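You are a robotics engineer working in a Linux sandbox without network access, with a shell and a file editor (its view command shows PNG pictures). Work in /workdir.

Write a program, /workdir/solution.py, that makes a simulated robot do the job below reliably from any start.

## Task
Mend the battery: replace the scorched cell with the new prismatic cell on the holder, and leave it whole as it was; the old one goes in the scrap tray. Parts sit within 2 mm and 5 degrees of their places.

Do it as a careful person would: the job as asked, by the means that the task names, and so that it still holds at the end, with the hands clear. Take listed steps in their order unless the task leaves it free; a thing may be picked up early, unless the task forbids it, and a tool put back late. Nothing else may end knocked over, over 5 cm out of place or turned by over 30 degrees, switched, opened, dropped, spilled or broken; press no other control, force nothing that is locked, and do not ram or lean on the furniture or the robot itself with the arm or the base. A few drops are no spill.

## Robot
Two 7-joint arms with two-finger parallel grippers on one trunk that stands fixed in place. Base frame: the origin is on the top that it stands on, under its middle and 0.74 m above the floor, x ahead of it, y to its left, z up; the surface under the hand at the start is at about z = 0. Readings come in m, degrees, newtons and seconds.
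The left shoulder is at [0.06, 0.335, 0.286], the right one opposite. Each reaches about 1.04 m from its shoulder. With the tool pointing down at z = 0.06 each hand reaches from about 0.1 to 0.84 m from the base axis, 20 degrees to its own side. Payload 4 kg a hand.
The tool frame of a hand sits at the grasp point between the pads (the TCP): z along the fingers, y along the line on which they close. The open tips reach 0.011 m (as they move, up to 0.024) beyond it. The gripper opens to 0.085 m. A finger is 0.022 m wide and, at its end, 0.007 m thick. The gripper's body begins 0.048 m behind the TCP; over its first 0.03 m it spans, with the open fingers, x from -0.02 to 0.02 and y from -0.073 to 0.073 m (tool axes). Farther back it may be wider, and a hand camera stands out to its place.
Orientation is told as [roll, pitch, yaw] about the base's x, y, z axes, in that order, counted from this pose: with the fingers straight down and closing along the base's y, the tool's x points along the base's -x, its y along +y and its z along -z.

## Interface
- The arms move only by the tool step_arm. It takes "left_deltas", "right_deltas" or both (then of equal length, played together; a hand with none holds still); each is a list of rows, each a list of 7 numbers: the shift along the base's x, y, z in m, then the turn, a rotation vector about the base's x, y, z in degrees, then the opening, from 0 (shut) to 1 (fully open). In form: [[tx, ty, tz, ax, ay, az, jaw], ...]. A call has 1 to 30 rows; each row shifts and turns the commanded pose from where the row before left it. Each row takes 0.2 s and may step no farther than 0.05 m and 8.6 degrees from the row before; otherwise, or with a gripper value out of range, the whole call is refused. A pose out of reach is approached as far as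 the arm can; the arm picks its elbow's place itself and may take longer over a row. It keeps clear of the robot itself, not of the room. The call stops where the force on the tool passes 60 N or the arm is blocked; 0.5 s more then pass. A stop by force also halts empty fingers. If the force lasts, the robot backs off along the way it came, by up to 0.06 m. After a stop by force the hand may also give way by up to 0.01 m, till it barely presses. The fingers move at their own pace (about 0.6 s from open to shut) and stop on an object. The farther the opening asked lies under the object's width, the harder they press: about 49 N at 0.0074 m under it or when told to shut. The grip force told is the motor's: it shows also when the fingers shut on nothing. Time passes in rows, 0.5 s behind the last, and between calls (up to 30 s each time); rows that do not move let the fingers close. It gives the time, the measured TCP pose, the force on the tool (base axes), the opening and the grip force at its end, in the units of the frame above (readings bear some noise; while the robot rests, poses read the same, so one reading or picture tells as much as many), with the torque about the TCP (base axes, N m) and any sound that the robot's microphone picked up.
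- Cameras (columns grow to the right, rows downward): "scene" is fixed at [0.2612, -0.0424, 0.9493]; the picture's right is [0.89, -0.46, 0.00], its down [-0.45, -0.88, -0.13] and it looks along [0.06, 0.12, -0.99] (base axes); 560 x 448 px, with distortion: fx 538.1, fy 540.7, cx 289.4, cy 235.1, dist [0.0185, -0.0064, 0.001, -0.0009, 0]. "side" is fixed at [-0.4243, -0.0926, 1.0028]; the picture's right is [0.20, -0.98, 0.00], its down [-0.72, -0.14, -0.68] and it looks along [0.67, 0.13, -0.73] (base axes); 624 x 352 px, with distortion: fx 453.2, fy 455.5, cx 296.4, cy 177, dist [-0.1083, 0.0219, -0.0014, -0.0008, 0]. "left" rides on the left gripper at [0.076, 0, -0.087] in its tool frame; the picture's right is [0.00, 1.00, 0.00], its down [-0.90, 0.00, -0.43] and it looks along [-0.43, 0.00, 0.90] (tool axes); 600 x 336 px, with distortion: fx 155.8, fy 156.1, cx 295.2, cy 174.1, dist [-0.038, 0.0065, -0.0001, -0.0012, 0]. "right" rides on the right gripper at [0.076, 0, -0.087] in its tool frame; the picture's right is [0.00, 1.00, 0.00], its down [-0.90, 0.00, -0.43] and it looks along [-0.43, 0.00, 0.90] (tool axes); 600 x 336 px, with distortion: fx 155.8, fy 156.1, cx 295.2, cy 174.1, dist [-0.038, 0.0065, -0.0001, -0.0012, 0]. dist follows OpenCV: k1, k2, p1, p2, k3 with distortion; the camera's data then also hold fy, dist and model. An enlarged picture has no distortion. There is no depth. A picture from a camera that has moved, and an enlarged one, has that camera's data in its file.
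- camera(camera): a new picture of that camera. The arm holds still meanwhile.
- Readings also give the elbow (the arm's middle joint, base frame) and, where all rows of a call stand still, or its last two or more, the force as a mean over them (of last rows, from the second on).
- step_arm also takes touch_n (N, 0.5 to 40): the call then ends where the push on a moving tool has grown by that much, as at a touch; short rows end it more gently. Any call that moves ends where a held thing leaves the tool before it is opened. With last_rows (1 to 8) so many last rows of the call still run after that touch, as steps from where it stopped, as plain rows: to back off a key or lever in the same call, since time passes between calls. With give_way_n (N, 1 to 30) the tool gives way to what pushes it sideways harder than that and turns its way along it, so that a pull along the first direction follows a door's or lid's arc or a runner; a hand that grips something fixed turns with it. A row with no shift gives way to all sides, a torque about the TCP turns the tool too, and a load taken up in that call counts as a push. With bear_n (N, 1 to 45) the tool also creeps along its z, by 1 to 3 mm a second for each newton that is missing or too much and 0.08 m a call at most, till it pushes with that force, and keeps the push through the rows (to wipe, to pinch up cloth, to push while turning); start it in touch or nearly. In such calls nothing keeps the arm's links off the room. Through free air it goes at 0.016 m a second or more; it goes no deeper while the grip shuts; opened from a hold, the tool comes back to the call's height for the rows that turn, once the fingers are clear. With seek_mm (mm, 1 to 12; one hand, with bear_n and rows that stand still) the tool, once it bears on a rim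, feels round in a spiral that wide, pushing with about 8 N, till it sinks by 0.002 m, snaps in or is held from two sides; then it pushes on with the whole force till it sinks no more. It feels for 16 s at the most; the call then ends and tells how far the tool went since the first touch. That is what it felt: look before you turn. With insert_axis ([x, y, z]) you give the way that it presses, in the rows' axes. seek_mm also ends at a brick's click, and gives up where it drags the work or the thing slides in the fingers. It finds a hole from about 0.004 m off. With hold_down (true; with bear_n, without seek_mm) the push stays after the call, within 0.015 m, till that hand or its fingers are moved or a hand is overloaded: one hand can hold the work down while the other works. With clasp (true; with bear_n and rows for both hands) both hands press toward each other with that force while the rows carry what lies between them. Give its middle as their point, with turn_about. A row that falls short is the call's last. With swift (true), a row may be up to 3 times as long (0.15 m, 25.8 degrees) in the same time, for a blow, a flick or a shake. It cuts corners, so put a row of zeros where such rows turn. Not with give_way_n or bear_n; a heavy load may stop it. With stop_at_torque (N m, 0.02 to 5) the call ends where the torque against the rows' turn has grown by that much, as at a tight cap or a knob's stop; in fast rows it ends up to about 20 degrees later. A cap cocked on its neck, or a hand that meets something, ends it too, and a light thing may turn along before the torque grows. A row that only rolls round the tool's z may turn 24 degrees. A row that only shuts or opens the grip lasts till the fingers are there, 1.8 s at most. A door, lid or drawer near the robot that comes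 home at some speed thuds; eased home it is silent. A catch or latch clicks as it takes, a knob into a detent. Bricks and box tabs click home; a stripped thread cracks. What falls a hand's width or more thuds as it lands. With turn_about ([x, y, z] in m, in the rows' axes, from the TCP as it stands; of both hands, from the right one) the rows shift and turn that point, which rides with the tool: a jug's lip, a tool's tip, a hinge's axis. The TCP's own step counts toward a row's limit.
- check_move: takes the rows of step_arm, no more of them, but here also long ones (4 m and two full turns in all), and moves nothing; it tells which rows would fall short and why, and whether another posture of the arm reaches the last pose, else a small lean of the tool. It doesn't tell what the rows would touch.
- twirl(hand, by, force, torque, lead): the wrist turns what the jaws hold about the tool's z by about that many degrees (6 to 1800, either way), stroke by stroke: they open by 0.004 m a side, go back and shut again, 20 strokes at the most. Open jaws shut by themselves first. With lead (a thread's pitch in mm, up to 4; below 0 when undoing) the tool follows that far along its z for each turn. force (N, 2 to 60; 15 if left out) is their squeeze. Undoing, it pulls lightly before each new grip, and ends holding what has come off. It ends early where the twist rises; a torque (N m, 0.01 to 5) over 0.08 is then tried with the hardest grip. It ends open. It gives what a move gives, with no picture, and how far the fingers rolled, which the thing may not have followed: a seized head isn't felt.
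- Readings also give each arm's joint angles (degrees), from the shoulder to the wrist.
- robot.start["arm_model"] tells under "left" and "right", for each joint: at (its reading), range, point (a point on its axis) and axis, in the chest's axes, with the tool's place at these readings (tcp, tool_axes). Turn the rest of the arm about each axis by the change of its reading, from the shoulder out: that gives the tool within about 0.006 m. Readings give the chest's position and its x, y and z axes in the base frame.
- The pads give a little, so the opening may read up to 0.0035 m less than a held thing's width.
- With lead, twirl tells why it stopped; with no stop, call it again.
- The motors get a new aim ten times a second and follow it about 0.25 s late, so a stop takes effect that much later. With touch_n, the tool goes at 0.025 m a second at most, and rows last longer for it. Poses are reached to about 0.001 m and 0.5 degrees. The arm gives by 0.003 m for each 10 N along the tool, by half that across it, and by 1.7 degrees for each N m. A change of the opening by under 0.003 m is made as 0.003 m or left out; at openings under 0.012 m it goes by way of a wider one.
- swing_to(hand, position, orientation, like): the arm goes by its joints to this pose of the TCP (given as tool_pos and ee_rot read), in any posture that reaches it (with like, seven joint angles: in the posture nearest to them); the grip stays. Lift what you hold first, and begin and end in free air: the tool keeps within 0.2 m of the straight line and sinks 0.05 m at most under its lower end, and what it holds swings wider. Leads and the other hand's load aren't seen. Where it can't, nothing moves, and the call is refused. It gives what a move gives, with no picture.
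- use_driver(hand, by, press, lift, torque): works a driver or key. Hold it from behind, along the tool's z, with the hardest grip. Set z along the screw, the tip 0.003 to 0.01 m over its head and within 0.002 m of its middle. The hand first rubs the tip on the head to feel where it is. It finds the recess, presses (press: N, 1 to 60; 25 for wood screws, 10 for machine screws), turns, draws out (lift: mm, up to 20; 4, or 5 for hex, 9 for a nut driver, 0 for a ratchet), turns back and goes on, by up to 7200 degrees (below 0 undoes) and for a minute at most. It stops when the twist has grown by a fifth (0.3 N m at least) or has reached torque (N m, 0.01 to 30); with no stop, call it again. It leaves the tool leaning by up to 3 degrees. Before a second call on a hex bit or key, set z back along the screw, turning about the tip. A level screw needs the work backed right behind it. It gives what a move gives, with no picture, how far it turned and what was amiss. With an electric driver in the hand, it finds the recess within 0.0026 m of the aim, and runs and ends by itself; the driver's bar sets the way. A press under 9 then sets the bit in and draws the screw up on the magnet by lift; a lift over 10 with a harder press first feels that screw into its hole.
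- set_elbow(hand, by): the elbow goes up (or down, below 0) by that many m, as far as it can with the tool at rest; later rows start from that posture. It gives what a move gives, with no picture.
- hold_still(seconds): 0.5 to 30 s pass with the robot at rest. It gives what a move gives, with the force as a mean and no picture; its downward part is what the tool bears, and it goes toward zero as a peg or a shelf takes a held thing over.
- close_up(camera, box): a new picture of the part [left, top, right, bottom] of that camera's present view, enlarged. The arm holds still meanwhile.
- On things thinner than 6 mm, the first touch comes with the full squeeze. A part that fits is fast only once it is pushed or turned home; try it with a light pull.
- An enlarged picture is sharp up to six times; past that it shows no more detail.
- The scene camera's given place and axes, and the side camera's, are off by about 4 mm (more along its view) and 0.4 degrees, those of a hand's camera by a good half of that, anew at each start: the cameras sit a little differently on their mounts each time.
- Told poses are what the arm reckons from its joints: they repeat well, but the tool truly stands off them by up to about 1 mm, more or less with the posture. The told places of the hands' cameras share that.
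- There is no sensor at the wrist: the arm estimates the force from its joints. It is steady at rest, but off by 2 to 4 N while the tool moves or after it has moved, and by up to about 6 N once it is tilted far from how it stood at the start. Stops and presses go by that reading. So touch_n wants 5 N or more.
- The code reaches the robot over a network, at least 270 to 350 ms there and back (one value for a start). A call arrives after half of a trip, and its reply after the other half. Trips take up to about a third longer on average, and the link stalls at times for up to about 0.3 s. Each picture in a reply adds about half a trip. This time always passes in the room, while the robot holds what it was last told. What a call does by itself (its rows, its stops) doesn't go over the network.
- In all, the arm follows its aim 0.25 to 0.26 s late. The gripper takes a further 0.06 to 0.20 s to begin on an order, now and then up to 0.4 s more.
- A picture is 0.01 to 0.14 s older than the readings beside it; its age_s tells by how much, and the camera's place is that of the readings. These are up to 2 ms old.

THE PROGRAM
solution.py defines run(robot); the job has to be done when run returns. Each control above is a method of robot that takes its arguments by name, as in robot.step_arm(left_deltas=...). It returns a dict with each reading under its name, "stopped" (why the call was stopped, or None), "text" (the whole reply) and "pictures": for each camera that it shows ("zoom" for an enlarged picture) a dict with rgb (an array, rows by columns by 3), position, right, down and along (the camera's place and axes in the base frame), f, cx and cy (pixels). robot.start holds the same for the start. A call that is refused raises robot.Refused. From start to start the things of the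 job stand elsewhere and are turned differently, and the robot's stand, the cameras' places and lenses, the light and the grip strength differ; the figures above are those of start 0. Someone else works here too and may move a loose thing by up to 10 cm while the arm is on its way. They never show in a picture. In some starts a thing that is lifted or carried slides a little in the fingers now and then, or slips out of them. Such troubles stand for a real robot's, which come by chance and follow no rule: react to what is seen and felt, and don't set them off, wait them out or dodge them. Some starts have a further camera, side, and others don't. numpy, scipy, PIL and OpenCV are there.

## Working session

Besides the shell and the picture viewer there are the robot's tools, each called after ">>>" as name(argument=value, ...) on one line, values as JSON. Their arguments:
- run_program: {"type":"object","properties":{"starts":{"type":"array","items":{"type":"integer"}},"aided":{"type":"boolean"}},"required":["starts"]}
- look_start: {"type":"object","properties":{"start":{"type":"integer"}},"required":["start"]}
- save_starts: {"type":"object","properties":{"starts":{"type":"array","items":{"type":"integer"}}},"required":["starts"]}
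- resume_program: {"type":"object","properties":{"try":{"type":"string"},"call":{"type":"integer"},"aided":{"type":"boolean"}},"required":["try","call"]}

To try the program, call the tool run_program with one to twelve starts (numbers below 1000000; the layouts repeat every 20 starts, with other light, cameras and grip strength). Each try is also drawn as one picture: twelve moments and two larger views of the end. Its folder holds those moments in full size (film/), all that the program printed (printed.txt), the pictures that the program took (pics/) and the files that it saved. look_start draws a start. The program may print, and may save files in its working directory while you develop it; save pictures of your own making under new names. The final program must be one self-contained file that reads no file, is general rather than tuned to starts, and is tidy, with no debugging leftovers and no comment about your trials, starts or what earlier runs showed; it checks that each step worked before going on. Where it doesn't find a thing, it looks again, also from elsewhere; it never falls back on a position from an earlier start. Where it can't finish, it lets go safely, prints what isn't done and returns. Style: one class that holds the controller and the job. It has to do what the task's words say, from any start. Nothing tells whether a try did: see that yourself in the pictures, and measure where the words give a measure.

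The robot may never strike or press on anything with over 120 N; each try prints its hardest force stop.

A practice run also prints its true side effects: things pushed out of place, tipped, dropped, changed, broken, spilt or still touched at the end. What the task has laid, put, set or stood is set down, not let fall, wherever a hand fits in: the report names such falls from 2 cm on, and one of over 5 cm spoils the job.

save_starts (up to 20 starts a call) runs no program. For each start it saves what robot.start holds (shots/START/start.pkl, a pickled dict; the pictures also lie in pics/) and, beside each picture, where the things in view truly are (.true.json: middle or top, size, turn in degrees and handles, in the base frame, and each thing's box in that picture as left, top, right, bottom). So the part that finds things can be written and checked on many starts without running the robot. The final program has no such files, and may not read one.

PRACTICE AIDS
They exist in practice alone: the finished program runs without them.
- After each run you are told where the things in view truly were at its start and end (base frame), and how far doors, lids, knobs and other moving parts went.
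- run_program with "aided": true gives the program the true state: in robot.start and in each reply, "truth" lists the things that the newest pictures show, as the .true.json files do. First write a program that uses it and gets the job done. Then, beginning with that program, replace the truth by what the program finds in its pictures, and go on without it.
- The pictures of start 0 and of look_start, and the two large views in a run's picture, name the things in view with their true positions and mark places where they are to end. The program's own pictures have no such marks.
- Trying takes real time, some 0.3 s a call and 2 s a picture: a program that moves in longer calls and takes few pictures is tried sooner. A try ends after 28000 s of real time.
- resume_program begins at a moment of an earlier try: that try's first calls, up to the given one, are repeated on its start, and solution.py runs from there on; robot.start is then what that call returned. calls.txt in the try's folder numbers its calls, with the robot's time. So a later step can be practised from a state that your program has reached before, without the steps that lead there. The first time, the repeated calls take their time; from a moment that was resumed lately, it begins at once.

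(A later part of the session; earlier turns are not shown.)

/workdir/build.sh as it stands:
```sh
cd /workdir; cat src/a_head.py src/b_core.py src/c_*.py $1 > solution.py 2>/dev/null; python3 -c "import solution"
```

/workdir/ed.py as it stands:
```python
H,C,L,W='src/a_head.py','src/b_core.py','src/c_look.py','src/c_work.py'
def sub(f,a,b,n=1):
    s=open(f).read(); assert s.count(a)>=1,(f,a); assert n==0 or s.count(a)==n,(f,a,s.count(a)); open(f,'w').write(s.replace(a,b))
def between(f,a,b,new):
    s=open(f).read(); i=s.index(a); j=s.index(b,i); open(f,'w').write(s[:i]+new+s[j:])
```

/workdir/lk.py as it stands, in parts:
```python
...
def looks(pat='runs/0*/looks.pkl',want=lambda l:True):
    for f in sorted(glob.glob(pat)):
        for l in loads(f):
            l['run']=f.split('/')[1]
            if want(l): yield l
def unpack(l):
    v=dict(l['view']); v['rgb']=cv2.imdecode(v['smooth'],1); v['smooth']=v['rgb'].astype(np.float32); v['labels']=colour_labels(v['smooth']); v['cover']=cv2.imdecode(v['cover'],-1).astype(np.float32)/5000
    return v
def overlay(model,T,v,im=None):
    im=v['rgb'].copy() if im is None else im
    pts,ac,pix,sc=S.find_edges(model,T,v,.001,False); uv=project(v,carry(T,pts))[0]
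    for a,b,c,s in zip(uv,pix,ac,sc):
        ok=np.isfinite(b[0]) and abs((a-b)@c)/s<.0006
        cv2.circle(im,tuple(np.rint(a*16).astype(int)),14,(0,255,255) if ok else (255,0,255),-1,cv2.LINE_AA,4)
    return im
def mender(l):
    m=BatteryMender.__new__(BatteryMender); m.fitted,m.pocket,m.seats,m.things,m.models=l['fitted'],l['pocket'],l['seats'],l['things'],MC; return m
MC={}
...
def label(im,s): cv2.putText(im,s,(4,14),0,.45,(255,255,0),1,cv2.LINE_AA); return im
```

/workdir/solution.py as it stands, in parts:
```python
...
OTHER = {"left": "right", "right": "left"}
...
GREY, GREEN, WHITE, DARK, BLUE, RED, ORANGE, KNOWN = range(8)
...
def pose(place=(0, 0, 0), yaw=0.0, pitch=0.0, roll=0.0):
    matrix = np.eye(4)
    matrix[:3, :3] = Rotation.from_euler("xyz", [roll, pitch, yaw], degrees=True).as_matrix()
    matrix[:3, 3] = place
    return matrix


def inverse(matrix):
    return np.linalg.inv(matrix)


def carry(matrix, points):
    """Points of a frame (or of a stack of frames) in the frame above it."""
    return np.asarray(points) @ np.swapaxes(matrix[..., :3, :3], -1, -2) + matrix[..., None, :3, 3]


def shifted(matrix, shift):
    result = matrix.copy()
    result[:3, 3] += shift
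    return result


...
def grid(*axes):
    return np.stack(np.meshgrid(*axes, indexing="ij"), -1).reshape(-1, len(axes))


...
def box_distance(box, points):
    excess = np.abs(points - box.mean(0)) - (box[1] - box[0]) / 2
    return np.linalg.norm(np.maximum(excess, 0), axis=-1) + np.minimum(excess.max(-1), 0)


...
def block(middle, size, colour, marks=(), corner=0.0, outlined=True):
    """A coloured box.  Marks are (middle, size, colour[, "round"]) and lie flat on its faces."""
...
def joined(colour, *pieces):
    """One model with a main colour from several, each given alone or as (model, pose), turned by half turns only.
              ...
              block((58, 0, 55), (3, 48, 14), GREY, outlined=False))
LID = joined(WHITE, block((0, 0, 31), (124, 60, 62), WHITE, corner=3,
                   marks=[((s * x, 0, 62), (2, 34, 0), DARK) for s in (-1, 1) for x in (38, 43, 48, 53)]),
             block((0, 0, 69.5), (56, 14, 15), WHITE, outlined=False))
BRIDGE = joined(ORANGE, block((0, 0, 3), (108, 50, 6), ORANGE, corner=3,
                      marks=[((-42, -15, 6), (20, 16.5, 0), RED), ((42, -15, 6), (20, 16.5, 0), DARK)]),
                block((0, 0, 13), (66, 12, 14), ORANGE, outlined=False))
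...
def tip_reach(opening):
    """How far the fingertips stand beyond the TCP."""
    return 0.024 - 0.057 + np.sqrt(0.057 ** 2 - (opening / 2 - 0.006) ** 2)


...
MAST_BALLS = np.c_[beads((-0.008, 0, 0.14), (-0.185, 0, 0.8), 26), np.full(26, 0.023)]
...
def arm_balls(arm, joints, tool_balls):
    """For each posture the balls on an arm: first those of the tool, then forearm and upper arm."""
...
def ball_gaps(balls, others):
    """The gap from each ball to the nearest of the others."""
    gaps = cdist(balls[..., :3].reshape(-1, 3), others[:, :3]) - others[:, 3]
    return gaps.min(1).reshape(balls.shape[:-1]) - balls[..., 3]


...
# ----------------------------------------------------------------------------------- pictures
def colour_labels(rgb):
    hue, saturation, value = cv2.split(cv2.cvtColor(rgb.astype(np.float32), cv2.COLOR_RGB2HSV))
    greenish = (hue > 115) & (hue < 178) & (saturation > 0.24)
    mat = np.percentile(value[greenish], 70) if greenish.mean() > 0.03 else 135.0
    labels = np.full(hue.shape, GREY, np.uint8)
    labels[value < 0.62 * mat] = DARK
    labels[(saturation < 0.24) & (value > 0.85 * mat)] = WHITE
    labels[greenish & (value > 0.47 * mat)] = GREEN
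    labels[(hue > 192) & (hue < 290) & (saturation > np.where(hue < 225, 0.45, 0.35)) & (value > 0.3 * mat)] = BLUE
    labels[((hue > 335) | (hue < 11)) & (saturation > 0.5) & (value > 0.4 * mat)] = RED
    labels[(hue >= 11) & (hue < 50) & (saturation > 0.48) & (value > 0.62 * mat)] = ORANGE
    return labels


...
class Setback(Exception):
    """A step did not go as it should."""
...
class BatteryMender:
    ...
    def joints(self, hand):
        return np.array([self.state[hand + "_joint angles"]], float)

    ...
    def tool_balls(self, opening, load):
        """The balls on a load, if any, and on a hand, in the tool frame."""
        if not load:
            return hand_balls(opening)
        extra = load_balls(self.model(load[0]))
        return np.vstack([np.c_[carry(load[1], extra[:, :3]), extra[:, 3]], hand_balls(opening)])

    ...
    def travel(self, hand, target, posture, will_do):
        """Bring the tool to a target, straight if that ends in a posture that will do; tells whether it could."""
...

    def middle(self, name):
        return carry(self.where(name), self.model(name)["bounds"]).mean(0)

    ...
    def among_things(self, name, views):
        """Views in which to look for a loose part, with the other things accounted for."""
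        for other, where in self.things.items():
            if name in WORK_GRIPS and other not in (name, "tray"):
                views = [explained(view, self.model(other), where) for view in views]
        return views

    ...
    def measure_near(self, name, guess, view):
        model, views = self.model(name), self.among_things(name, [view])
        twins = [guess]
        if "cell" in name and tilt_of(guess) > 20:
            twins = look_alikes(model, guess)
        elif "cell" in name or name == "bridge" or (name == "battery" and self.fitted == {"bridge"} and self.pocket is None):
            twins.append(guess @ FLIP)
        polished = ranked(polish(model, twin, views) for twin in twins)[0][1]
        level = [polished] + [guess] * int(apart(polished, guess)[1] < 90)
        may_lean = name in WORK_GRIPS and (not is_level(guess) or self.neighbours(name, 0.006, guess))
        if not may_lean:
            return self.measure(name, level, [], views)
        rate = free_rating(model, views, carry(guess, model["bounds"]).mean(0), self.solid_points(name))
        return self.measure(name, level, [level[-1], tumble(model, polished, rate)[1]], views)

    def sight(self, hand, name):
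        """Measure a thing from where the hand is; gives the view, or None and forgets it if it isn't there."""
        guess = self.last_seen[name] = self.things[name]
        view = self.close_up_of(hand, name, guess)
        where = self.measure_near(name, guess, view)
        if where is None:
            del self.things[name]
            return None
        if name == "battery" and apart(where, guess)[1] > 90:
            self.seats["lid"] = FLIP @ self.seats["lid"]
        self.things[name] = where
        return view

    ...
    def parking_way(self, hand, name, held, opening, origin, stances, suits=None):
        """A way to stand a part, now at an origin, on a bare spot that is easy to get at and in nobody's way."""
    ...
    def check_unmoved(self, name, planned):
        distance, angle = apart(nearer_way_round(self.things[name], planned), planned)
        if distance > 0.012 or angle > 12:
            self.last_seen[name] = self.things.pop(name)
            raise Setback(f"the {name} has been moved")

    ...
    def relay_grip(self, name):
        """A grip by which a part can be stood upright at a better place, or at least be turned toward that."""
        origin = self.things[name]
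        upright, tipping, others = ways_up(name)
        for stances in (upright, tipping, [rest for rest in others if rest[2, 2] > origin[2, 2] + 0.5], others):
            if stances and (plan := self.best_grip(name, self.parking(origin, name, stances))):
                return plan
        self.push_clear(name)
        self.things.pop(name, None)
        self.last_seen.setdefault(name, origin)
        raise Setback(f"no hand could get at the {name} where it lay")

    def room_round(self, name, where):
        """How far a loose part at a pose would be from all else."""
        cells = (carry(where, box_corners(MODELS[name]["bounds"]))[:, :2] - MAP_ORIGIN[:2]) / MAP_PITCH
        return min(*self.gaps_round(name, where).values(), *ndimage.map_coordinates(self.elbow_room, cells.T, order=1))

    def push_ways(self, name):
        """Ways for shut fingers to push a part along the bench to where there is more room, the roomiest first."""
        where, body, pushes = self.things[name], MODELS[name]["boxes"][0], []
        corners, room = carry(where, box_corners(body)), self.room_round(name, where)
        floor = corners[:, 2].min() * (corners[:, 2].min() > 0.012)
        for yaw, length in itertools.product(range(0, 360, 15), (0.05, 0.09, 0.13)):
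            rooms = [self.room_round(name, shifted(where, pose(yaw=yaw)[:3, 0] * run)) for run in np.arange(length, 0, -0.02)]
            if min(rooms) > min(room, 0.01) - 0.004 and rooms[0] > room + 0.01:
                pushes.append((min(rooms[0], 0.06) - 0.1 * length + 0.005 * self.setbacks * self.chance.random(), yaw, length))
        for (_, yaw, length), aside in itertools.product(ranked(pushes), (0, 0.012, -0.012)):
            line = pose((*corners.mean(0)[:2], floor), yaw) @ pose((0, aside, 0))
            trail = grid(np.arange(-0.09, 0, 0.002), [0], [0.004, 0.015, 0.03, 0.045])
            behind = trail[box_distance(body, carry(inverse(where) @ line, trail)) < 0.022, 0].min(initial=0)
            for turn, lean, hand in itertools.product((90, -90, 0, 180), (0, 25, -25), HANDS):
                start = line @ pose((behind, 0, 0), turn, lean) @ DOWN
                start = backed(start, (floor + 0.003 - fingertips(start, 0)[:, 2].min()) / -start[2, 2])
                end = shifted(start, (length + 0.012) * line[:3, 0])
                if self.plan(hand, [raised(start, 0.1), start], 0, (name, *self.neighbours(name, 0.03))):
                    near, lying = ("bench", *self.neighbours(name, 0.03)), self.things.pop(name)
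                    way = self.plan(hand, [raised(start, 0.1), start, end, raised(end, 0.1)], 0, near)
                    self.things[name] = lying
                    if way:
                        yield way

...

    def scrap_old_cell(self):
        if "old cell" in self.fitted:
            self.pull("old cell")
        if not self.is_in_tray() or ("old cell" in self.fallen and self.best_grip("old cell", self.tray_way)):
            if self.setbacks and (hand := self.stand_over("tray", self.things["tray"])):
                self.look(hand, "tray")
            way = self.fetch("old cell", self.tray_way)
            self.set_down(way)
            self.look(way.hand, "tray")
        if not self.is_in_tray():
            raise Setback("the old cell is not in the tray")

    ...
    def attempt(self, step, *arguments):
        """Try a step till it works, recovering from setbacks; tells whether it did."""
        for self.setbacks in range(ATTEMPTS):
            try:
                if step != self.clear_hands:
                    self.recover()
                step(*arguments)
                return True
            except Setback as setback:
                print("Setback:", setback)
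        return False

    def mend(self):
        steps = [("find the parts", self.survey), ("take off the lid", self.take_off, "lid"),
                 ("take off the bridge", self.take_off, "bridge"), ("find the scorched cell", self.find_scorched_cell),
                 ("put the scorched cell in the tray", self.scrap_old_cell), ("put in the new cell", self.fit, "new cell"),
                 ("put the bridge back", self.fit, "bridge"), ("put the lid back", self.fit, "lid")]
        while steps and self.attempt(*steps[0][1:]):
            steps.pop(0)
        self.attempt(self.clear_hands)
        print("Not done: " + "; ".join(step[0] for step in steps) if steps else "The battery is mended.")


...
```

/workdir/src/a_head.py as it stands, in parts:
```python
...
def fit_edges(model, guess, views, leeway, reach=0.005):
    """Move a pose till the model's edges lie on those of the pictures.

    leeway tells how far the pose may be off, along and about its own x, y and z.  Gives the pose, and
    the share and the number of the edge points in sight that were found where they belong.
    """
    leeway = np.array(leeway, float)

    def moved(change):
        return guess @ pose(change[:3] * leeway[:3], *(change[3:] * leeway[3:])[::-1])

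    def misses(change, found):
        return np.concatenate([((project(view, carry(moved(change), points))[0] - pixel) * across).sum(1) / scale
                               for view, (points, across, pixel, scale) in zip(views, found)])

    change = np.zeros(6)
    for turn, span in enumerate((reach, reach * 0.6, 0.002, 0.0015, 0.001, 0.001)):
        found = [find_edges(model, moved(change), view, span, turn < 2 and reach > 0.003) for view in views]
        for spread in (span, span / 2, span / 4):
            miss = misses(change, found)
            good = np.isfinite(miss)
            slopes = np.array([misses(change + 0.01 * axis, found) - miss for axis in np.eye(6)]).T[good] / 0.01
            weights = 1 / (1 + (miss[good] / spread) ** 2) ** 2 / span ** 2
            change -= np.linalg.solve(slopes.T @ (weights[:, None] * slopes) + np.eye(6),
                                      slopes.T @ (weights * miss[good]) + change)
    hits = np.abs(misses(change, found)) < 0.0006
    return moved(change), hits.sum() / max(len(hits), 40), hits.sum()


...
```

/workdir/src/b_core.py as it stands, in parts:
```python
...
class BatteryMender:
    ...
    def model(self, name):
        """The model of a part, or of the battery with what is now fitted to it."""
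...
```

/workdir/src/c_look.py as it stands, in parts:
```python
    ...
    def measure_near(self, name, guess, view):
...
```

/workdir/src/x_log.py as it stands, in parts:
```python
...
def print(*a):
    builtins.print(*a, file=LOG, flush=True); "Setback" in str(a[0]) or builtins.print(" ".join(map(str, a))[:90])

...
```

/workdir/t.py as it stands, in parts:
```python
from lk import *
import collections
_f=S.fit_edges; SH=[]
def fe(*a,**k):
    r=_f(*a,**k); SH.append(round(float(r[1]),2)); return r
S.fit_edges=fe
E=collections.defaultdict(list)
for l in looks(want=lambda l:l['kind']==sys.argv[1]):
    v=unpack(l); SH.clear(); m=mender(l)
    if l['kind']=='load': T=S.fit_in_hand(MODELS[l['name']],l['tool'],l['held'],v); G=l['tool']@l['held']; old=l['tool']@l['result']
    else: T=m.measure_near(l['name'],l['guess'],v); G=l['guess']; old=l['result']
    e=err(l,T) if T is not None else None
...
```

```bash
cd /workdir && cat > e.py <<'EOF'
from ed import *
sub(H,'''    return moved(change), hits.sum() / max(len(hits), 40), hits.sum()
''','''    backing = max(least_found(across, np.isfinite(pixel[:, 0])) for _, across, pixel, _ in found)
    return moved(change), min(hits.sum() / max(len(hits), 40), 3 * backing), hits.sum()


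def least_found(across, found):
    """The share of edge points found in the worst direction; it is low where a model has slid along its edges."""
    angles = np.radians(np.arange(0, 180, 15))
    weights = (across @ np.array([np.cos(angles), np.sin(angles)])) ** 8
    return np.min((found @ weights + 1) / (weights.sum(0) + 1))
''')
EOF
python3 e.py && sh build.sh && export OMP_NUM_THREADS=1 && cp o1.txt o1a.txt && cp o2.txt o2a.txt && (timeout 550 python3 t.py look > o1.txt & timeout 550 python3 t.py load > o2.txt; wait; diff o1a.txt o1.txt | grep '^>' | cut -c1-190 ; diff o2a.txt o2.txt | grep '^>' | cut -c1-190)
```

```text
> 018_start5 233 tray [0.06, 0.06] sc 0.66 err None | guess [ 3.  1. -0. -2.  0.] | old [ 3.06  0.86  1.37 -0.35  0.  ]
> 022_start20 298 lid [0.12, 0.68] sc 0.55 err [ 3.4  12.52 -0.25  0.    0.  ] | guess [-1. 10.  0.  0. -0.] | old [ 3.37 12.51 -0.25  0.    0.  ]
> 022_start23 199 tray [0.05, 0.0] sc 0.30 err None | guess [ 0.12 -0.52  1.09 -0.21  0.  ] | old False
> 022_start23 244 tray [0.04, 0.0] sc 0.29 err None | guess [-0.11 -0.24  1.06 -0.29  0.  ] | old False
> 022_start32 143 tray [0.77, 0.39] sc 0.68 err [ 1.44  4.08  1.   -0.7   0.  ] | guess [-5. -0. -0. -0.  0.] | old [ 1.41  4.08  1.14 -0.69  0.  ]
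> 023_start23 237 bridge [0.23] sc -0.19 err None | guess [ 25.64 -45.66   1.3    0.93   0.  ] | old False
> 026_start34 439 lid [0.07, 0.01] sc 0.24 err None | guess [ 14.88  13.03 -22.5   -5.14 -25.  ] | old False
> 026_start34 458 lid [0.84, 0.49] sc 0.56 err [ -4.45  -5.62 -13.02   0.    90.  ] | guess [ -9.9   -3.18 -12.12   0.    90.  ] | old [ -4.45  -5.62 -13.     0.    90.  ]
> 026_start34 510 lid [0.05, 0.06, 0.84, 0.06] sc 0.66 err [-15.48   3.17  -0.63   0.     0.16] | guess [-10.39   2.02   8.29   0.     0.24] | old [-0.75  0.95 -0.62  0.    0.1 ]
> 026_start34 540 lid [0.25, 0.02] sc 0.56 err None | guess [-18.57  11.9   -0.5   13.71   0.  ] | old False
> 028_start35 131 battery [0.02, 0.0] sc -0.77 err None | guess [85.71 -4.79  0.03 -6.47  0.  ] | old False
> 028_start35 311 battery [0.02, 0.0] sc -0.75 err None | guess [75.39 39.3   0.07  5.52  0.  ] | old False
> 028_start36 173 tray [0.03, 0.0] sc 0.26 err None | guess [-45.16  -8.85  -0.   -10.52   0.  ] | old [-27.16  -0.44   1.42   0.02   0.  ]
> 028_start36 180 tray [0.02, 0.02] sc 0.47 err None | guess [-27.16  -0.44   1.42   0.02   0.  ] | old [-9.16  0.    1.39  0.09  0.  ]
> 028_start36 297 bridge [0.12, 0.08] sc -0.30 err None | guess [ -3.8  -52.37   0.31  -0.08   0.  ] | old False
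> 028_start37 262 tray [0.04, 0.04] sc 0.12 err None | guess [ 3.34 42.24 -0.   11.81  0.  ] | old False
> battery 339 rms [0.66 1.27 0.54 0.42 0.  ] share [0.38 0.59 0.71] score [0.18 0.32 0.48]
> lid 66 rms [ 2.26  2.62  2.87  0.24 19.2 ] share [0.66 0.83 0.98] score [0.49 0.59 0.74]
> bridge 66 rms [0.64 0.6  0.61 0.34 0.36] share [0.84 0.9  0.97] score [0.66 0.69 0.71]
> tray 65 rms [0.77 0.84 1.63 0.25 0.  ] share [0.72 0.88 0.98] score [0.18 0.54 0.67]
> 026_start34 369 lid [0.39, 0.23, 0.29, 0.37, 0.33] sc 0.55 err [ -4.84  -5.9  -11.36   0.    90.  ] | guess [ -4.68  -6.02 -12.21   0.    90.  ] | old [  0.87  -8.75 -11.17   0.    90.07]
> 026_start34 463 lid [0.33, 0.2, 0.22, 0.14, 0.2] sc 0.57 err [ -5.29  -5.36 -12.28   0.    89.99] | guess [ -5.4   -5.54 -13.     0.    90.  ] | old [ -5.33  -5.34 -12.29   0.    89.99]
> lid 105 rms [ 1.06  1.88  1.81  0.28 13.94] share [0.33 0.71 0.98] score [0.34 0.56 0.6 ]
```

```bash
cd /workdir && cat > t5.py <<'EOF'
from lk import *
ims=[]
W={('022_start20',298),('022_start20',303),('028_start40',45),('026_start34',510),('018_start5',233),('022_start23',167)}
for run,n in sorted(W):
  for l in looks(f'runs/{run}/looks.pkl',want=lambda l:l['kind']=='look' and l['n']==n):
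    MC.clear(); m=mender(l); M=m.model(l['name']); v=unpack(l); T=m.measure_near(l['name'],l['guess'],v)
    ims.append(label(overlay(M,l['guess'] if T is None else T,v),f"{run} {n} {T is not None}"))
cv2.imwrite('v/a.png',np.vstack([np.hstack(ims[i:i+2]) for i in (0,2,4)])[...,::-1])
EOF
OMP_NUM_THREADS=1 python3 t5.py
```

```text
(no output)
```

View /workdir/v/a.png

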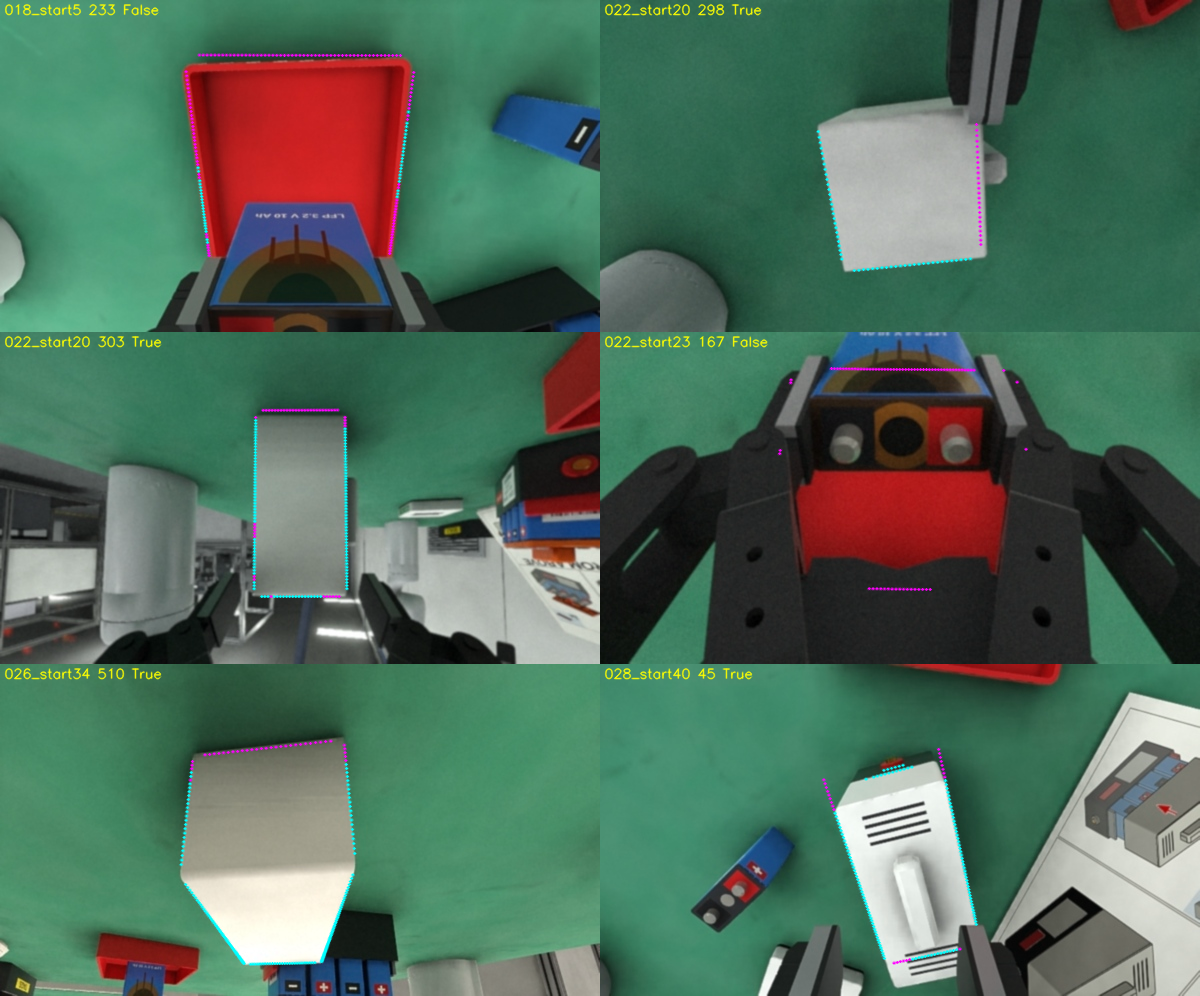

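```bash
cd /workdir && for f in src/a_head.py src/b_core.py src/c_look.py src/c_work.py; do awk -v f=$f 'length>120{print f":"NR": "$0}' $f; done; python3 -m pyflakes solution.py 2>&1 | head; python3 - <<'EOF'
import ast,re,collections
s=open('/workdir/solution.py').read(); t=ast.parse(s)
names=[n.name for n in ast.walk(t) if isinstance(n,ast.FunctionDef)]+[x.id for n in t.body if isinstance(n,ast.Assign) for tg in n.targets for x in ast.walk(tg) if isinstance(x,ast.Name)]
names+=re.findall(r'self\.(\w+) =',s)
print([n for n in set(names) if len(re.findall(r'\b'+n+r'\b',s))<2])
print([n.name for n in ast.walk(t) if isinstance(n,ast.FunctionDef) and not ast.get_docstring(n) and n.end_lineno-n.lineno>7])
print(len(s.splitlines()))
EOF
```

```text
src/a_head.py:32: LEAST_SCORE = {"battery": 0.2, "lid": 0.2, "bridge": 0.1, "new cell": -0.04, "old cell": -0.04, "tray": 0.15, "holder": 0.05}
src/a_head.py:517:     """A function that scores any poses near a spot: they are to account for the model's colour there and not sink in."""
src/b_core.py:40:             depths = depths[box_distance(body, carry(inverse(where) @ deep, grid([0], [0], tip_reach(width) - depths))) < 0]
src/b_core.py:142:         return arm_balls(self.arms[hand], self.joints(hand) if joints is None else joints, self.tool_balls(opening, load))
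src/b_core.py:165:         gaps = np.minimum(gaps, ball_gaps(balls, np.vstack([MAST_BALLS, self.arms[OTHER[hand]]["foot"], other_arm])) - 0.004)
src/b_core.py:311:         return self.travel(hand, tools[best], waypoints[best], lambda joints: np.abs(joints - waypoints[best]).max() < 25)
src/c_look.py:129:         elif "cell" in name or name == "bridge" or (name == "battery" and self.fitted == {"bridge"} and self.pocket is None):
src/c_work.py:326:         way = (onward and self.parking_way(*load, upright, suits)) or self.parking_way(*load, upright + tipping + others)
src/c_work.py:391:             rooms = [self.room_round(name, shifted(where, pose(yaw=yaw)[:3, 0] * run)) for run in np.arange(length, 0, -0.02)]
src/c_work.py:393:                 pushes.append((min(rooms[0], 0.06) - 0.1 * length + 0.005 * self.setbacks * self.chance.random(), yaw, length))
src/c_work.py:540:                  ("put the scorched cell in the tray", self.scrap_old_cell), ("put in the new cell", self.fit, "new cell"),
python3.13: No module named pyflakes
['__init__']
['colour_labels', '__init__', 'measure_near', 'scrap_old_cell', 'mend']
1985
```

```bash
cd /workdir && cat > e.py <<'EOF'
from ed import *
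sub(H,'''"old cell": -0.04, "tray": 0.15, "holder": 0.05}''','''"old cell": -0.04,
               "tray": 0.15, "holder": 0.05}''')
sub(H,'''"""A function that scores any poses near a spot: they are to account for the model's colour there and not sink in."""''',
 '''"""A function that scores poses near a spot: they are to account for the model's colour there and not sink in."""''')
sub(H,'''def colour_labels(rgb):
''','''def colour_labels(rgb):
    """The name of each pixel's colour, with its brightness judged against that of the green mat."""
''')
sub(H,'''LID = joined(WHITE, block((0, 0, 31), (124, 60, 62), WHITE, corner=3,
                   marks=''','''LID = joined(WHITE, block((0, 0, 31), (124, 60, 62), WHITE, corner=3,
                          marks=''')
sub(H,'''ORANGE, corner=3,
                      marks=''','''ORANGE, corner=3,
                              marks=''')
sub(C,'''            depths = depths[box_distance(body, carry(inverse(where) @ deep, grid([0], [0], tip_reach(width) - depths))) < 0]
''','''            pads = carry(inverse(where) @ deep, grid([0], [0], tip_reach(width) - depths))
            depths = depths[box_distance(body, pads) < 0]
''')
sub(C,'''        return arm_balls(self.arms[hand], self.joints(hand) if joints is None else joints, self.tool_balls(opening, load))
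''','''        joints = self.joints(hand) if joints is None else joints
        return arm_balls(self.arms[hand], joints, self.tool_balls(opening, load))
''')
sub(C,'''        gaps = np.minimum(gaps, ball_gaps(balls, np.vstack([MAST_BALLS, self.arms[OTHER[hand]]["foot"], other_arm])) - 0.004)
''','''        body = np.vstack([MAST_BALLS, self.arms[OTHER[hand]]["foot"], other_arm])
        gaps = np.minimum(gaps, ball_gaps(balls, body) - 0.004)
''')
sub(C,'''        return self.travel(hand, tools[best], waypoints[best], lambda joints: np.abs(joints - waypoints[best]).max() < 25)
''','''        posture = waypoints[best]
        return self.travel(hand, tools[best], posture, lambda joints: np.abs(joints - posture).max() < 25)
''')
sub(L,'''        model, views = self.model(name), self.among_things(name, [view])
        twins = [guess]
''','''        """The pose of a thing that should be near a guess, perhaps the other way round; None if it isn't there."""
        model, views = self.model(name), self.among_things(name, [view])
        twins, just_opened = [guess], self.fitted == {"bridge"} and self.pocket is None
''')
sub(L,'''(name == "battery" and self.fitted == {"bridge"} and self.pocket is None):''','''(name == "battery" and just_opened):''')
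sub(W,'''        way = (onward and self.parking_way(*load, upright, suits)) or self.parking_way(*load, upright + tipping + others)
''','''        way = onward and self.parking_way(*load, upright, suits)
        way = way or self.parking_way(*load, upright + tipping + others)
''')
between(W,'            rooms = [self.room_round(name, shifted','        for (_, yaw, length), aside','''            runs = np.arange(length, 0, -0.02)[:, None] * pose(yaw=yaw)[:3, 0]
            rooms = [self.room_round(name, shifted(where, run)) for run in runs]
            if min(rooms) > min(room, 0.01) - 0.004 and rooms[0] > room + 0.01:
                whim = 0.005 * self.setbacks * self.chance.random()
                pushes.append((min(rooms[0], 0.06) - 0.1 * length + whim, yaw, length))
''')
between(W,'        steps = [("find the parts"','        while steps and','''        """Go through the steps of the job in their order and tell what, if anything, is left undone."""
        steps = [("find the parts", self.survey),
                 ("take off the lid", self.take_off, "lid"),
                 ("take off the bridge", self.take_off, "bridge"),
                 ("find the scorched cell", self.find_scorched_cell),
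                 ("put the scorched cell in the tray", self.scrap_old_cell),
                 ("put in the new cell", self.fit, "new cell"),
                 ("put the bridge back", self.fit, "bridge"),
                 ("put the lid back", self.fit, "lid")]
''')
sub(W,'''    def scrap_old_cell(self):
''','''    def scrap_old_cell(self):
        """Draw the scorched cell and set it down in the tray; one that fell in there is set down anew."""
''')
# forgetting
sub(L,'''    def middle(self, name):''','''    def forget(self, name):
        """Give up a thing's place, so that it is searched for before the work goes on."""
        if name in self.things:
            self.last_seen[name] = self.things.pop(name)

    def middle(self, name):''')
sub(W,'''            self.last_seen[name] = self.things.pop(name)
            raise Setback(f"the {name} has been moved")''','''            self.forget(name)
            raise Setback(f"the {name} has been moved")''')
sub(W,'''        self.things.pop(name, None)
        self.last_seen.setdefault(name, origin)
''','''        self.forget(name)
''')
sub(L,'''            del self.things[name]
            return None
        if name == "battery" and apart''','''            self.forget(name)
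            return None
        if name == "battery" and apart''')
sub(W,'''            except Setback as setback:
                print("Setback:", setback)''','''            except (Setback, LookupError, ValueError, cv2.error) as trouble:
                print(f"{type(trouble).__name__}: {trouble}")''')
EOF
python3 e.py && sh build.sh && awk 'length>120' solution.py; export OMP_NUM_THREADS=1; (timeout 560 python3 dry.py 0 1 2 3 4 5 6 7 8 9 > o1.txt 2>&1 & timeout 560 python3 dry.py 10 11 12 13 14 15 16 17 18 19 > o2.txt 2>&1; wait; cut -c1-260 o1.txt o2.txt)
```

```text
0 2 4s cpu 299s 141 calls 14 sw case:l38 lid:r0 set(0.32,0.28) case:l38 bridge:r0 set(0.22,0.13) case:l38 old cell:r0 set(0.46,0.15) new cell:r0 fit bridge:r0 fit lid:r0 fit | [] The battery is mended.
1 2 5s cpu 290s 148 calls 21 sw case:r38 lid:l0 set(0.28,0.00) case:r38 bridge:l0 set(0.32,0.21) case:l38 old cell:r0 set(0.45,0.07) new cell:r0 fit bridge:r0 fit lid:r0 fit | [] The battery is mended.
2 2 5s cpu 287s 136 calls 9 sw case:l38 lid:r0 set(0.35,0.28) case:l38 bridge:r0 set(0.20,0.08) case:l38 old cell:r0 set(0.51,0.16) new cell:r0 fit bridge:r0 fit lid:l0 fit | [] The battery is mended.
3 2 25s cpu 352s 169 calls 26 sw case:l38 lid:r0 set(0.38,-0.18) case:l38 bridge:r0 set(0.19,0.11) case:l46 old cell:r12 set(0.35,0.12) new cell:r0 set(0.39,-0.02) new cell:l0 fit bridge:l15 fit lid:l0 fit | [] The battery is mended.
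4 2 5s cpu 277s 139 calls 13 sw case:l38 lid:r0 set(0.33,0.22) case:l38 bridge:r0 set(0.19,0.13) case:l46 old cell:r0 set(0.51,0.16) new cell:r0 fit bridge:r0 fit lid:r0 fit | [] The battery is mended.
5 2 8s cpu 385s 185 calls 30 sw new cell:r0 set(0.28,-0.02) lid:l0 nudge[ 0.024 -0.024 22.   ] case:r46 lid:l0 set(0.41,-0.20) case:r46 bridge:l0 set(0.56,-0.16) case:r46 old cell:l0 set(0.19,0.11) new cell:l0 fit bridge:l0 fit lid:l0 fit | ['Setback: there wa
6 2 5s cpu 300s 149 calls 21 sw case:l38 lid:r0 set(0.32,0.21) case:l38 bridge:r0 set(0.31,-0.25) case:l38 old cell:r0 set(0.20,0.09) new cell:r0 fit bridge:l0 fit lid:r0 fit | [] The battery is mended.
7 2 5s cpu 292s 146 calls 18 sw case:l38 lid:r0 set(0.21,0.08) case:l38 bridge:r0 set(0.35,-0.27) case:l38 old cell:r0 set(0.38,0.09) new cell:l0 fit bridge:l0 fit lid:r0 fit | [] The battery is mended.
8 2 4s cpu 295s 146 calls 21 sw case:r53 lid:l0 set(0.47,0.06) case:r53 bridge:l0 set(0.21,-0.03) case:r53 old cell:l12 set(0.30,0.12) new cell:l0 fit bridge:l0 fit lid:l0 fit | [] The battery is mended.
9 2 66s cpu 356s 171 calls 18 sw case:r38 lid:l0 set(0.47,0.08) new cell:l0 set(0.37,-0.03) bridge:l0 nudge[  0.      0.024 -22.   ] case:l46 bridge:r0 set(0.32,-0.21) case:l46 old cell:r0 set(0.30,0.12) new cell:r0 fit bridge:l0 fit lid:r0 fit | ['Setback: th
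10 2 6s cpu 295s 152 calls 24 sw case:l38 lid:r0 set(0.43,-0.27) case:l38 bridge:r0 set(0.20,-0.02) case:l46 old cell:r0 set(0.34,0.09) new cell:l0 fit bridge:l0 fit lid:r0 fit | [] The battery is mended.
11 2 9s cpu 359s 180 calls 50 sw case:l38 lid:r0 set(0.32,0.22) case:l46 bridge:r0 set(0.33,-0.01) case:l46 old cell:r12 set(0.20,0.09) new cell:r0 fit bridge:l0 fit lid:r0 fit | [] The battery is mended.
12 2 9s cpu 318s 158 calls 32 sw case:r46 lid:l0 set(0.35,-0.30) case:r38 bridge:l0 set(0.30,0.25) case:r53 old cell:l12 set(0.16,0.05) new cell:r0 fit bridge:r0 fit lid:r0 fit | [] The battery is mended.
13 2 7s cpu 308s 146 calls 16 sw case:l38 lid:r0 set(0.54,0.13) case:l38 bridge:r0 set(0.36,0.26) case:l38 old cell:r0 set(0.34,0.07) new cell:l0 fit bridge:l15 fit lid:l0 fit | [] The battery is mended.
14 2 17s cpu 353s 172 calls 28 sw case:r38 lid:l0 set(0.31,-0.11) case:r38 bridge:l0 set(0.36,0.23) case:r38 old cell:l12 set(0.51,0.16) new cell:r20 set(0.45,0.01) new cell:r0 fit bridge:r0 fit lid:r0 fit | [] The battery is mended.
15 2 7s cpu 294s 156 calls 34 sw case:r53 lid:l0 set(0.42,0.19) case:r53 bridge:l0 set(0.61,0.17) case:r53 old cell:l12 set(0.25,0.17) new cell:l0 fit bridge:l0 fit lid:l0 fit | [] The battery is mended.
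16 2 20s cpu 368s 183 calls 40 sw case:l38 lid:r0 set(0.35,-0.35) case:l38 bridge:r0 set(0.52,0.20) case:l38 old cell:r0 set(0.30,0.27) new cell:l30 set(0.33,-0.12) new cell:r0 fit bridge:l0 fit lid:r0 fit | [] The battery is mended.
17 2 12s cpu 345s 181 calls 53 sw case:l38 lid:r0 set(0.35,0.30) case:l38 bridge:r0 set(0.16,0.13) case:l38 old cell:r0 set(0.30,0.12) new cell:r0 fit bridge:l15 fit lid:l0 fit | [] The battery is mended.
18 2 7s cpu 370s 178 calls 33 sw new cell:l0 set(0.29,-0.03) case:l38 lid:r0 set(0.35,0.29) case:l38 bridge:r0 set(0.36,-0.37) case:l38 old cell:r0 set(0.25,0.12) new cell:l0 fit bridge:r15 fit lid:l0 fit | [] The battery is mended.
19 2 4s cpu 268s 138 calls 12 sw case:l46 lid:r0 set(0.51,0.17) case:l46 bridge:r0 set(0.33,-0.21) case:l46 old cell:r0 set(0.39,0.00) new cell:r0 fit bridge:l0 fit lid:l0 fit | [] The battery is mended.
```

>>> run_program(starts=[41,42,43,45,46,47], aided=false)

```text
start 41: the program ran to its end; ended at 499 s after 286 calls; force stops 0; side effects: none; picture: runs/029_start41/film.png
truly, at the start (base frame, m): battery case middle [0.471, -0.115, 0.031], turned -95.0 degrees; prismatic cell middle [0.32, -0.177, 0.044], turned 48.0 degrees; battery case lid middle [0.471, -0.115, 0.087], turned -95.0 degrees; scrap tray top [0.45, 0.07, 0.004], turned -90.0 degrees; leaflet middle [0.673, -0.205, 0.133], turned -98.0 degrees; holder middle [0.43, -0.42, 0.011], turned -90.0 degrees; scrap tray middle [0.45, 0.07, 0.015], turned -90.0 degrees
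truly, at the end (base frame, m): battery case middle [0.475, -0.115, 0.031], turned -96.0 degrees; prismatic cell middle [0.48, -0.074, 0.048], turned -97.0 degrees; prismatic cell middle [0.476, -0.101, 0.048], turned 83.0 degrees; prismatic cell middle [0.474, -0.129, 0.048], turned -96.0 degrees; prismatic cell middle [0.47, -0.157, 0.048], turned 84.0 degrees; contact bridge middle [0.475, -0.115, 0.095], turned -97.0 degrees; battery case lid middle [0.475, -0.115, 0.087], turned -96.0 degrees; scorched cell middle [0.451, 0.069, 0.048], turned 135.0 degrees; scrap tray top [0.45, 0.07, 0.004], turned -90.0 degrees; scrap tray middle [0.45, 0.07, 0.015], turned -90.0 degrees
Setback: the bridge slipped out of the right hand
The battery is mended.

start 42: the program ran to its end; ended at 499 s after 271 calls; force stops 0; side effects: none; picture: runs/029_start42/film.png
truly, at the start (base frame, m): battery case middle [0.348, 0.0, 0.031], turned -91.0 degrees; prismatic cell middle [0.247, -0.091, 0.044], turned -164.0 degrees; battery case lid middle [0.348, 0.0, 0.087], turned -91.0 degrees; scrap tray top [0.509, 0.156, 0.004], turned -135.0 degrees; leaflet middle [0.53, -0.213, 0.133], turned -145.0 degrees; scrap tray middle [0.509, 0.156, 0.015], turned -135.0 degrees; holder middle [0.148, -0.177, 0.011], turned -135.0 degrees
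truly, at the end (base frame, m): battery case middle [0.348, -0.002, 0.031], turned -89.0 degrees; prismatic cell middle [0.347, 0.04, 0.048], turned -89.0 degrees; prismatic cell middle [0.348, 0.012, 0.048], turned 91.0 degrees; prismatic cell middle [0.349, -0.016, 0.048], turned -89.0 degrees; prismatic cell middle [0.349, -0.044, 0.048], turned 91.0 degrees; contact bridge middle [0.348, -0.002, 0.095], turned -89.0 degrees; battery case lid middle [0.348, -0.002, 0.087], turned -89.0 degrees; scorched cell middle [0.514, 0.157, 0.048], turned -91.0 degrees; scrap tray top [0.509, 0.156, 0.004], turned -135.0 degrees; scrap tray middle [0.509, 0.156, 0.015], turned -135.0 degrees
Setback: the bridge is not where it was
The battery is mended.

start 43: the program ran to its end; ended at 630 s after 317 calls; force stops 0; side effects: none; picture: runs/029_start43/film.png
truly, at the start (base frame, m): battery case middle [0.21, -0.171, 0.031], turned -110.0 degrees; prismatic cell middle [0.422, -0.383, 0.044], turned 65.0 degrees; battery case lid middle [0.21, -0.171, 0.087], turned -110.0 degrees; scrap tray top [0.35, 0.12, 0.004], turned -90.0 degrees; leaflet middle [0.567, -0.125, 0.133], turned -86.0 degrees; holder middle [0.33, -0.37, 0.011], turned -90.0 degrees; scrap tray middle [0.35, 0.12, 0.015], turned -90.0 degrees
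truly, at the end (base frame, m): battery case middle [0.211, -0.175, 0.031], turned -110.0 degrees; prismatic cell middle [0.225, -0.135, 0.048], turned -110.0 degrees; prismatic cell middle [0.216, -0.162, 0.048], turned 70.0 degrees; prismatic cell middle [0.206, -0.188, 0.048], turned -110.0 degrees; prismatic cell middle [0.196, -0.214, 0.048], turned 70.0 degrees; contact bridge middle [0.211, -0.175, 0.095], turned -110.0 degrees; battery case lid middle [0.211, -0.175, 0.087], turned -110.0 degrees; scorched cell middle [0.348, 0.124, 0.048], turned 88.0 degrees; scrap tray top [0.35, 0.12, 0.004], turned -90.0 degrees; scrap tray middle [0.35, 0.12, 0.015], turned -90.0 degrees
Setback: the bridge slipped out of the right hand
The battery is mended.

start 45: the program ran to its end; ended at 635 s after 336 calls; force stops 0; side effects: none; picture: runs/029_start45/film.png
truly, at the start (base frame, m): battery case middle [0.112, -0.076, 0.031], turned -69.0 degrees; prismatic cell middle [0.198, -0.042, 0.044], turned 9.0 degrees; battery case lid middle [0.112, -0.076, 0.087], turned -69.0 degrees; scrap tray top [0.193, 0.109, 0.004], turned 22.0 degrees; leaflet middle [0.458, 0.128, 0.133], turned -73.0 degrees; holder middle [0.18, -0.22, 0.011], turned -90.0 degrees; seal bin middle [0.51, -0.53, 0.025], turned -90.0 degrees
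truly, at the end (base frame, m): battery case middle [0.135, -0.1, 0.031], turned -48.0 degrees; prismatic cell middle [0.107, -0.069, 0.048], turned -48.0 degrees; prismatic cell middle [0.126, -0.09, 0.048], turned 132.0 degrees; prismatic cell middle [0.144, -0.11, 0.048], turned -48.0 degrees; prismatic cell middle [0.163, -0.131, 0.048], turned 132.0 degrees; contact bridge middle [0.135, -0.1, 0.095], turned -48.0 degrees; battery case lid middle [0.135, -0.1, 0.087], turned -48.0 degrees; scorched cell middle [0.191, 0.109, 0.048], turned 20.0 degrees; scrap tray top [0.193, 0.109, 0.004], turned 22.0 degrees; leaflet middle [0.458, 0.128, 0.133], turned -73.0 degrees; holder middle [0.18, -0.22, 0.011], turned -90.0 degrees; scrap tray middle [0.193, 0.109, 0.015], turned 22.0 degrees; seal bin middle [0.51, -0.53, 0.025], turned -90.0 degrees; tag bin middle [0.51, 0.53, 0.025], turned -90.0 degrees
Setback: there was no room to hold the case
Setback: the lid is not where it was
The battery is mended.

start 46: the program ran to its end; ended at 1323 s after 519 calls; force stops 0; side effects: none; picture: runs/029_start46/film.png
truly, at the start (base frame, m): battery case middle [0.352, -0.082, 0.031], turned -7.0 degrees; prismatic cell middle [0.464, -0.177, 0.044], turned 70.0 degrees; battery case lid middle [0.352, -0.082, 0.087], turned -7.0 degrees; scrap tray top [0.198, 0.085, 0.004], turned -45.0 degrees; leaflet middle [0.587, 0.018, 0.133], turned -48.0 degrees; holder middle [0.53, -0.276, 0.011], turned -45.0 degrees
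truly, at the end (base frame, m): battery case middle [0.354, -0.085, 0.031], turned -8.0 degrees; prismatic cell middle [0.312, -0.08, 0.048], turned -8.0 degrees; prismatic cell middle [0.34, -0.084, 0.048], turned 172.0 degrees; prismatic cell middle [0.368, -0.088, 0.048], turned -8.0 degrees; prismatic cell middle [0.396, -0.091, 0.048], turned 172.0 degrees; contact bridge middle [0.354, -0.085, 0.095], turned -8.0 degrees; battery case lid middle [0.493, 0.292, 0.035], turned 43.0 degrees; scorched cell middle [0.199, 0.087, 0.048], turned 134.0 degrees; scrap tray top [0.198, 0.085, 0.004], turned -45.0 degrees; holder middle [0.53, -0.276, 0.011], turned -45.0 degrees; leaflet middle [0.584, 0.008, 0.133], turned -45.0 degrees; tag bin middle [0.233, 0.488, 0.025], turned -45.0 degrees; scrap tray middle [0.198, 0.085, 0.015], turned -45.0 degrees
Setback: the lid slipped out of the right hand
Setback: the bridge slipped out of the right hand
Setback: the right hand has a poor grip on the lid
Setback: the lid is not where it was
Setback: the right hand has a poor grip on the lid
Setback: the right hand has a poor grip on the lid
Setback: the lid is not where it was
Setback: the lid slipped out of the left hand
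Setback: no hand could get at the lid where it lay
Setback: swing_to was refused: it found no way there; nothing moved
Setback: no hand could get at the lid where it lay
Setback: no hand could get at the lid where it lay
Setback: no hand could get at the lid where it lay
Setback: no hand could get at the lid where it lay
Not done: put the lid back

start 47: the program ran to its end; ended at 493 s after 274 calls; force stops 0; side effects: none; picture: runs/029_start47/film.png
truly, at the start (base frame, m): battery case middle [0.395, -0.094, 0.031], turned -3.0 degrees; prismatic cell middle [0.696, 0.105, 0.044], turned -17.0 degrees; battery case lid middle [0.395, -0.094, 0.087], turned -3.0 degrees; scrap tray top [0.382, 0.09, 0.004], turned 168.0 degrees; leaflet middle [0.49, 0.311, 0.133], turned -9.0 degrees; scrap tray middle [0.382, 0.09, 0.015], turned 168.0 degrees; holder middle [0.62, 0.03, 0.011], turned 0.0 degrees
truly, at the end (base frame, m): battery case middle [0.399, -0.096, 0.031], turned -4.0 degrees; prismatic cell middle [0.413, -0.097, 0.048], turned -4.0 degrees; battery case lid middle [0.399, -0.096, 0.087], turned -4.0 degrees; scorched cell middle [0.383, 0.091, 0.048], turned 168.0 degrees; scrap tray top [0.382, 0.09, 0.004], turned 168.0 degrees; leaflet middle [0.49, 0.311, 0.133], turned -9.0 degrees; scrap tray middle [0.382, 0.09, 0.015], turned 168.0 degrees
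The battery is mended.
```

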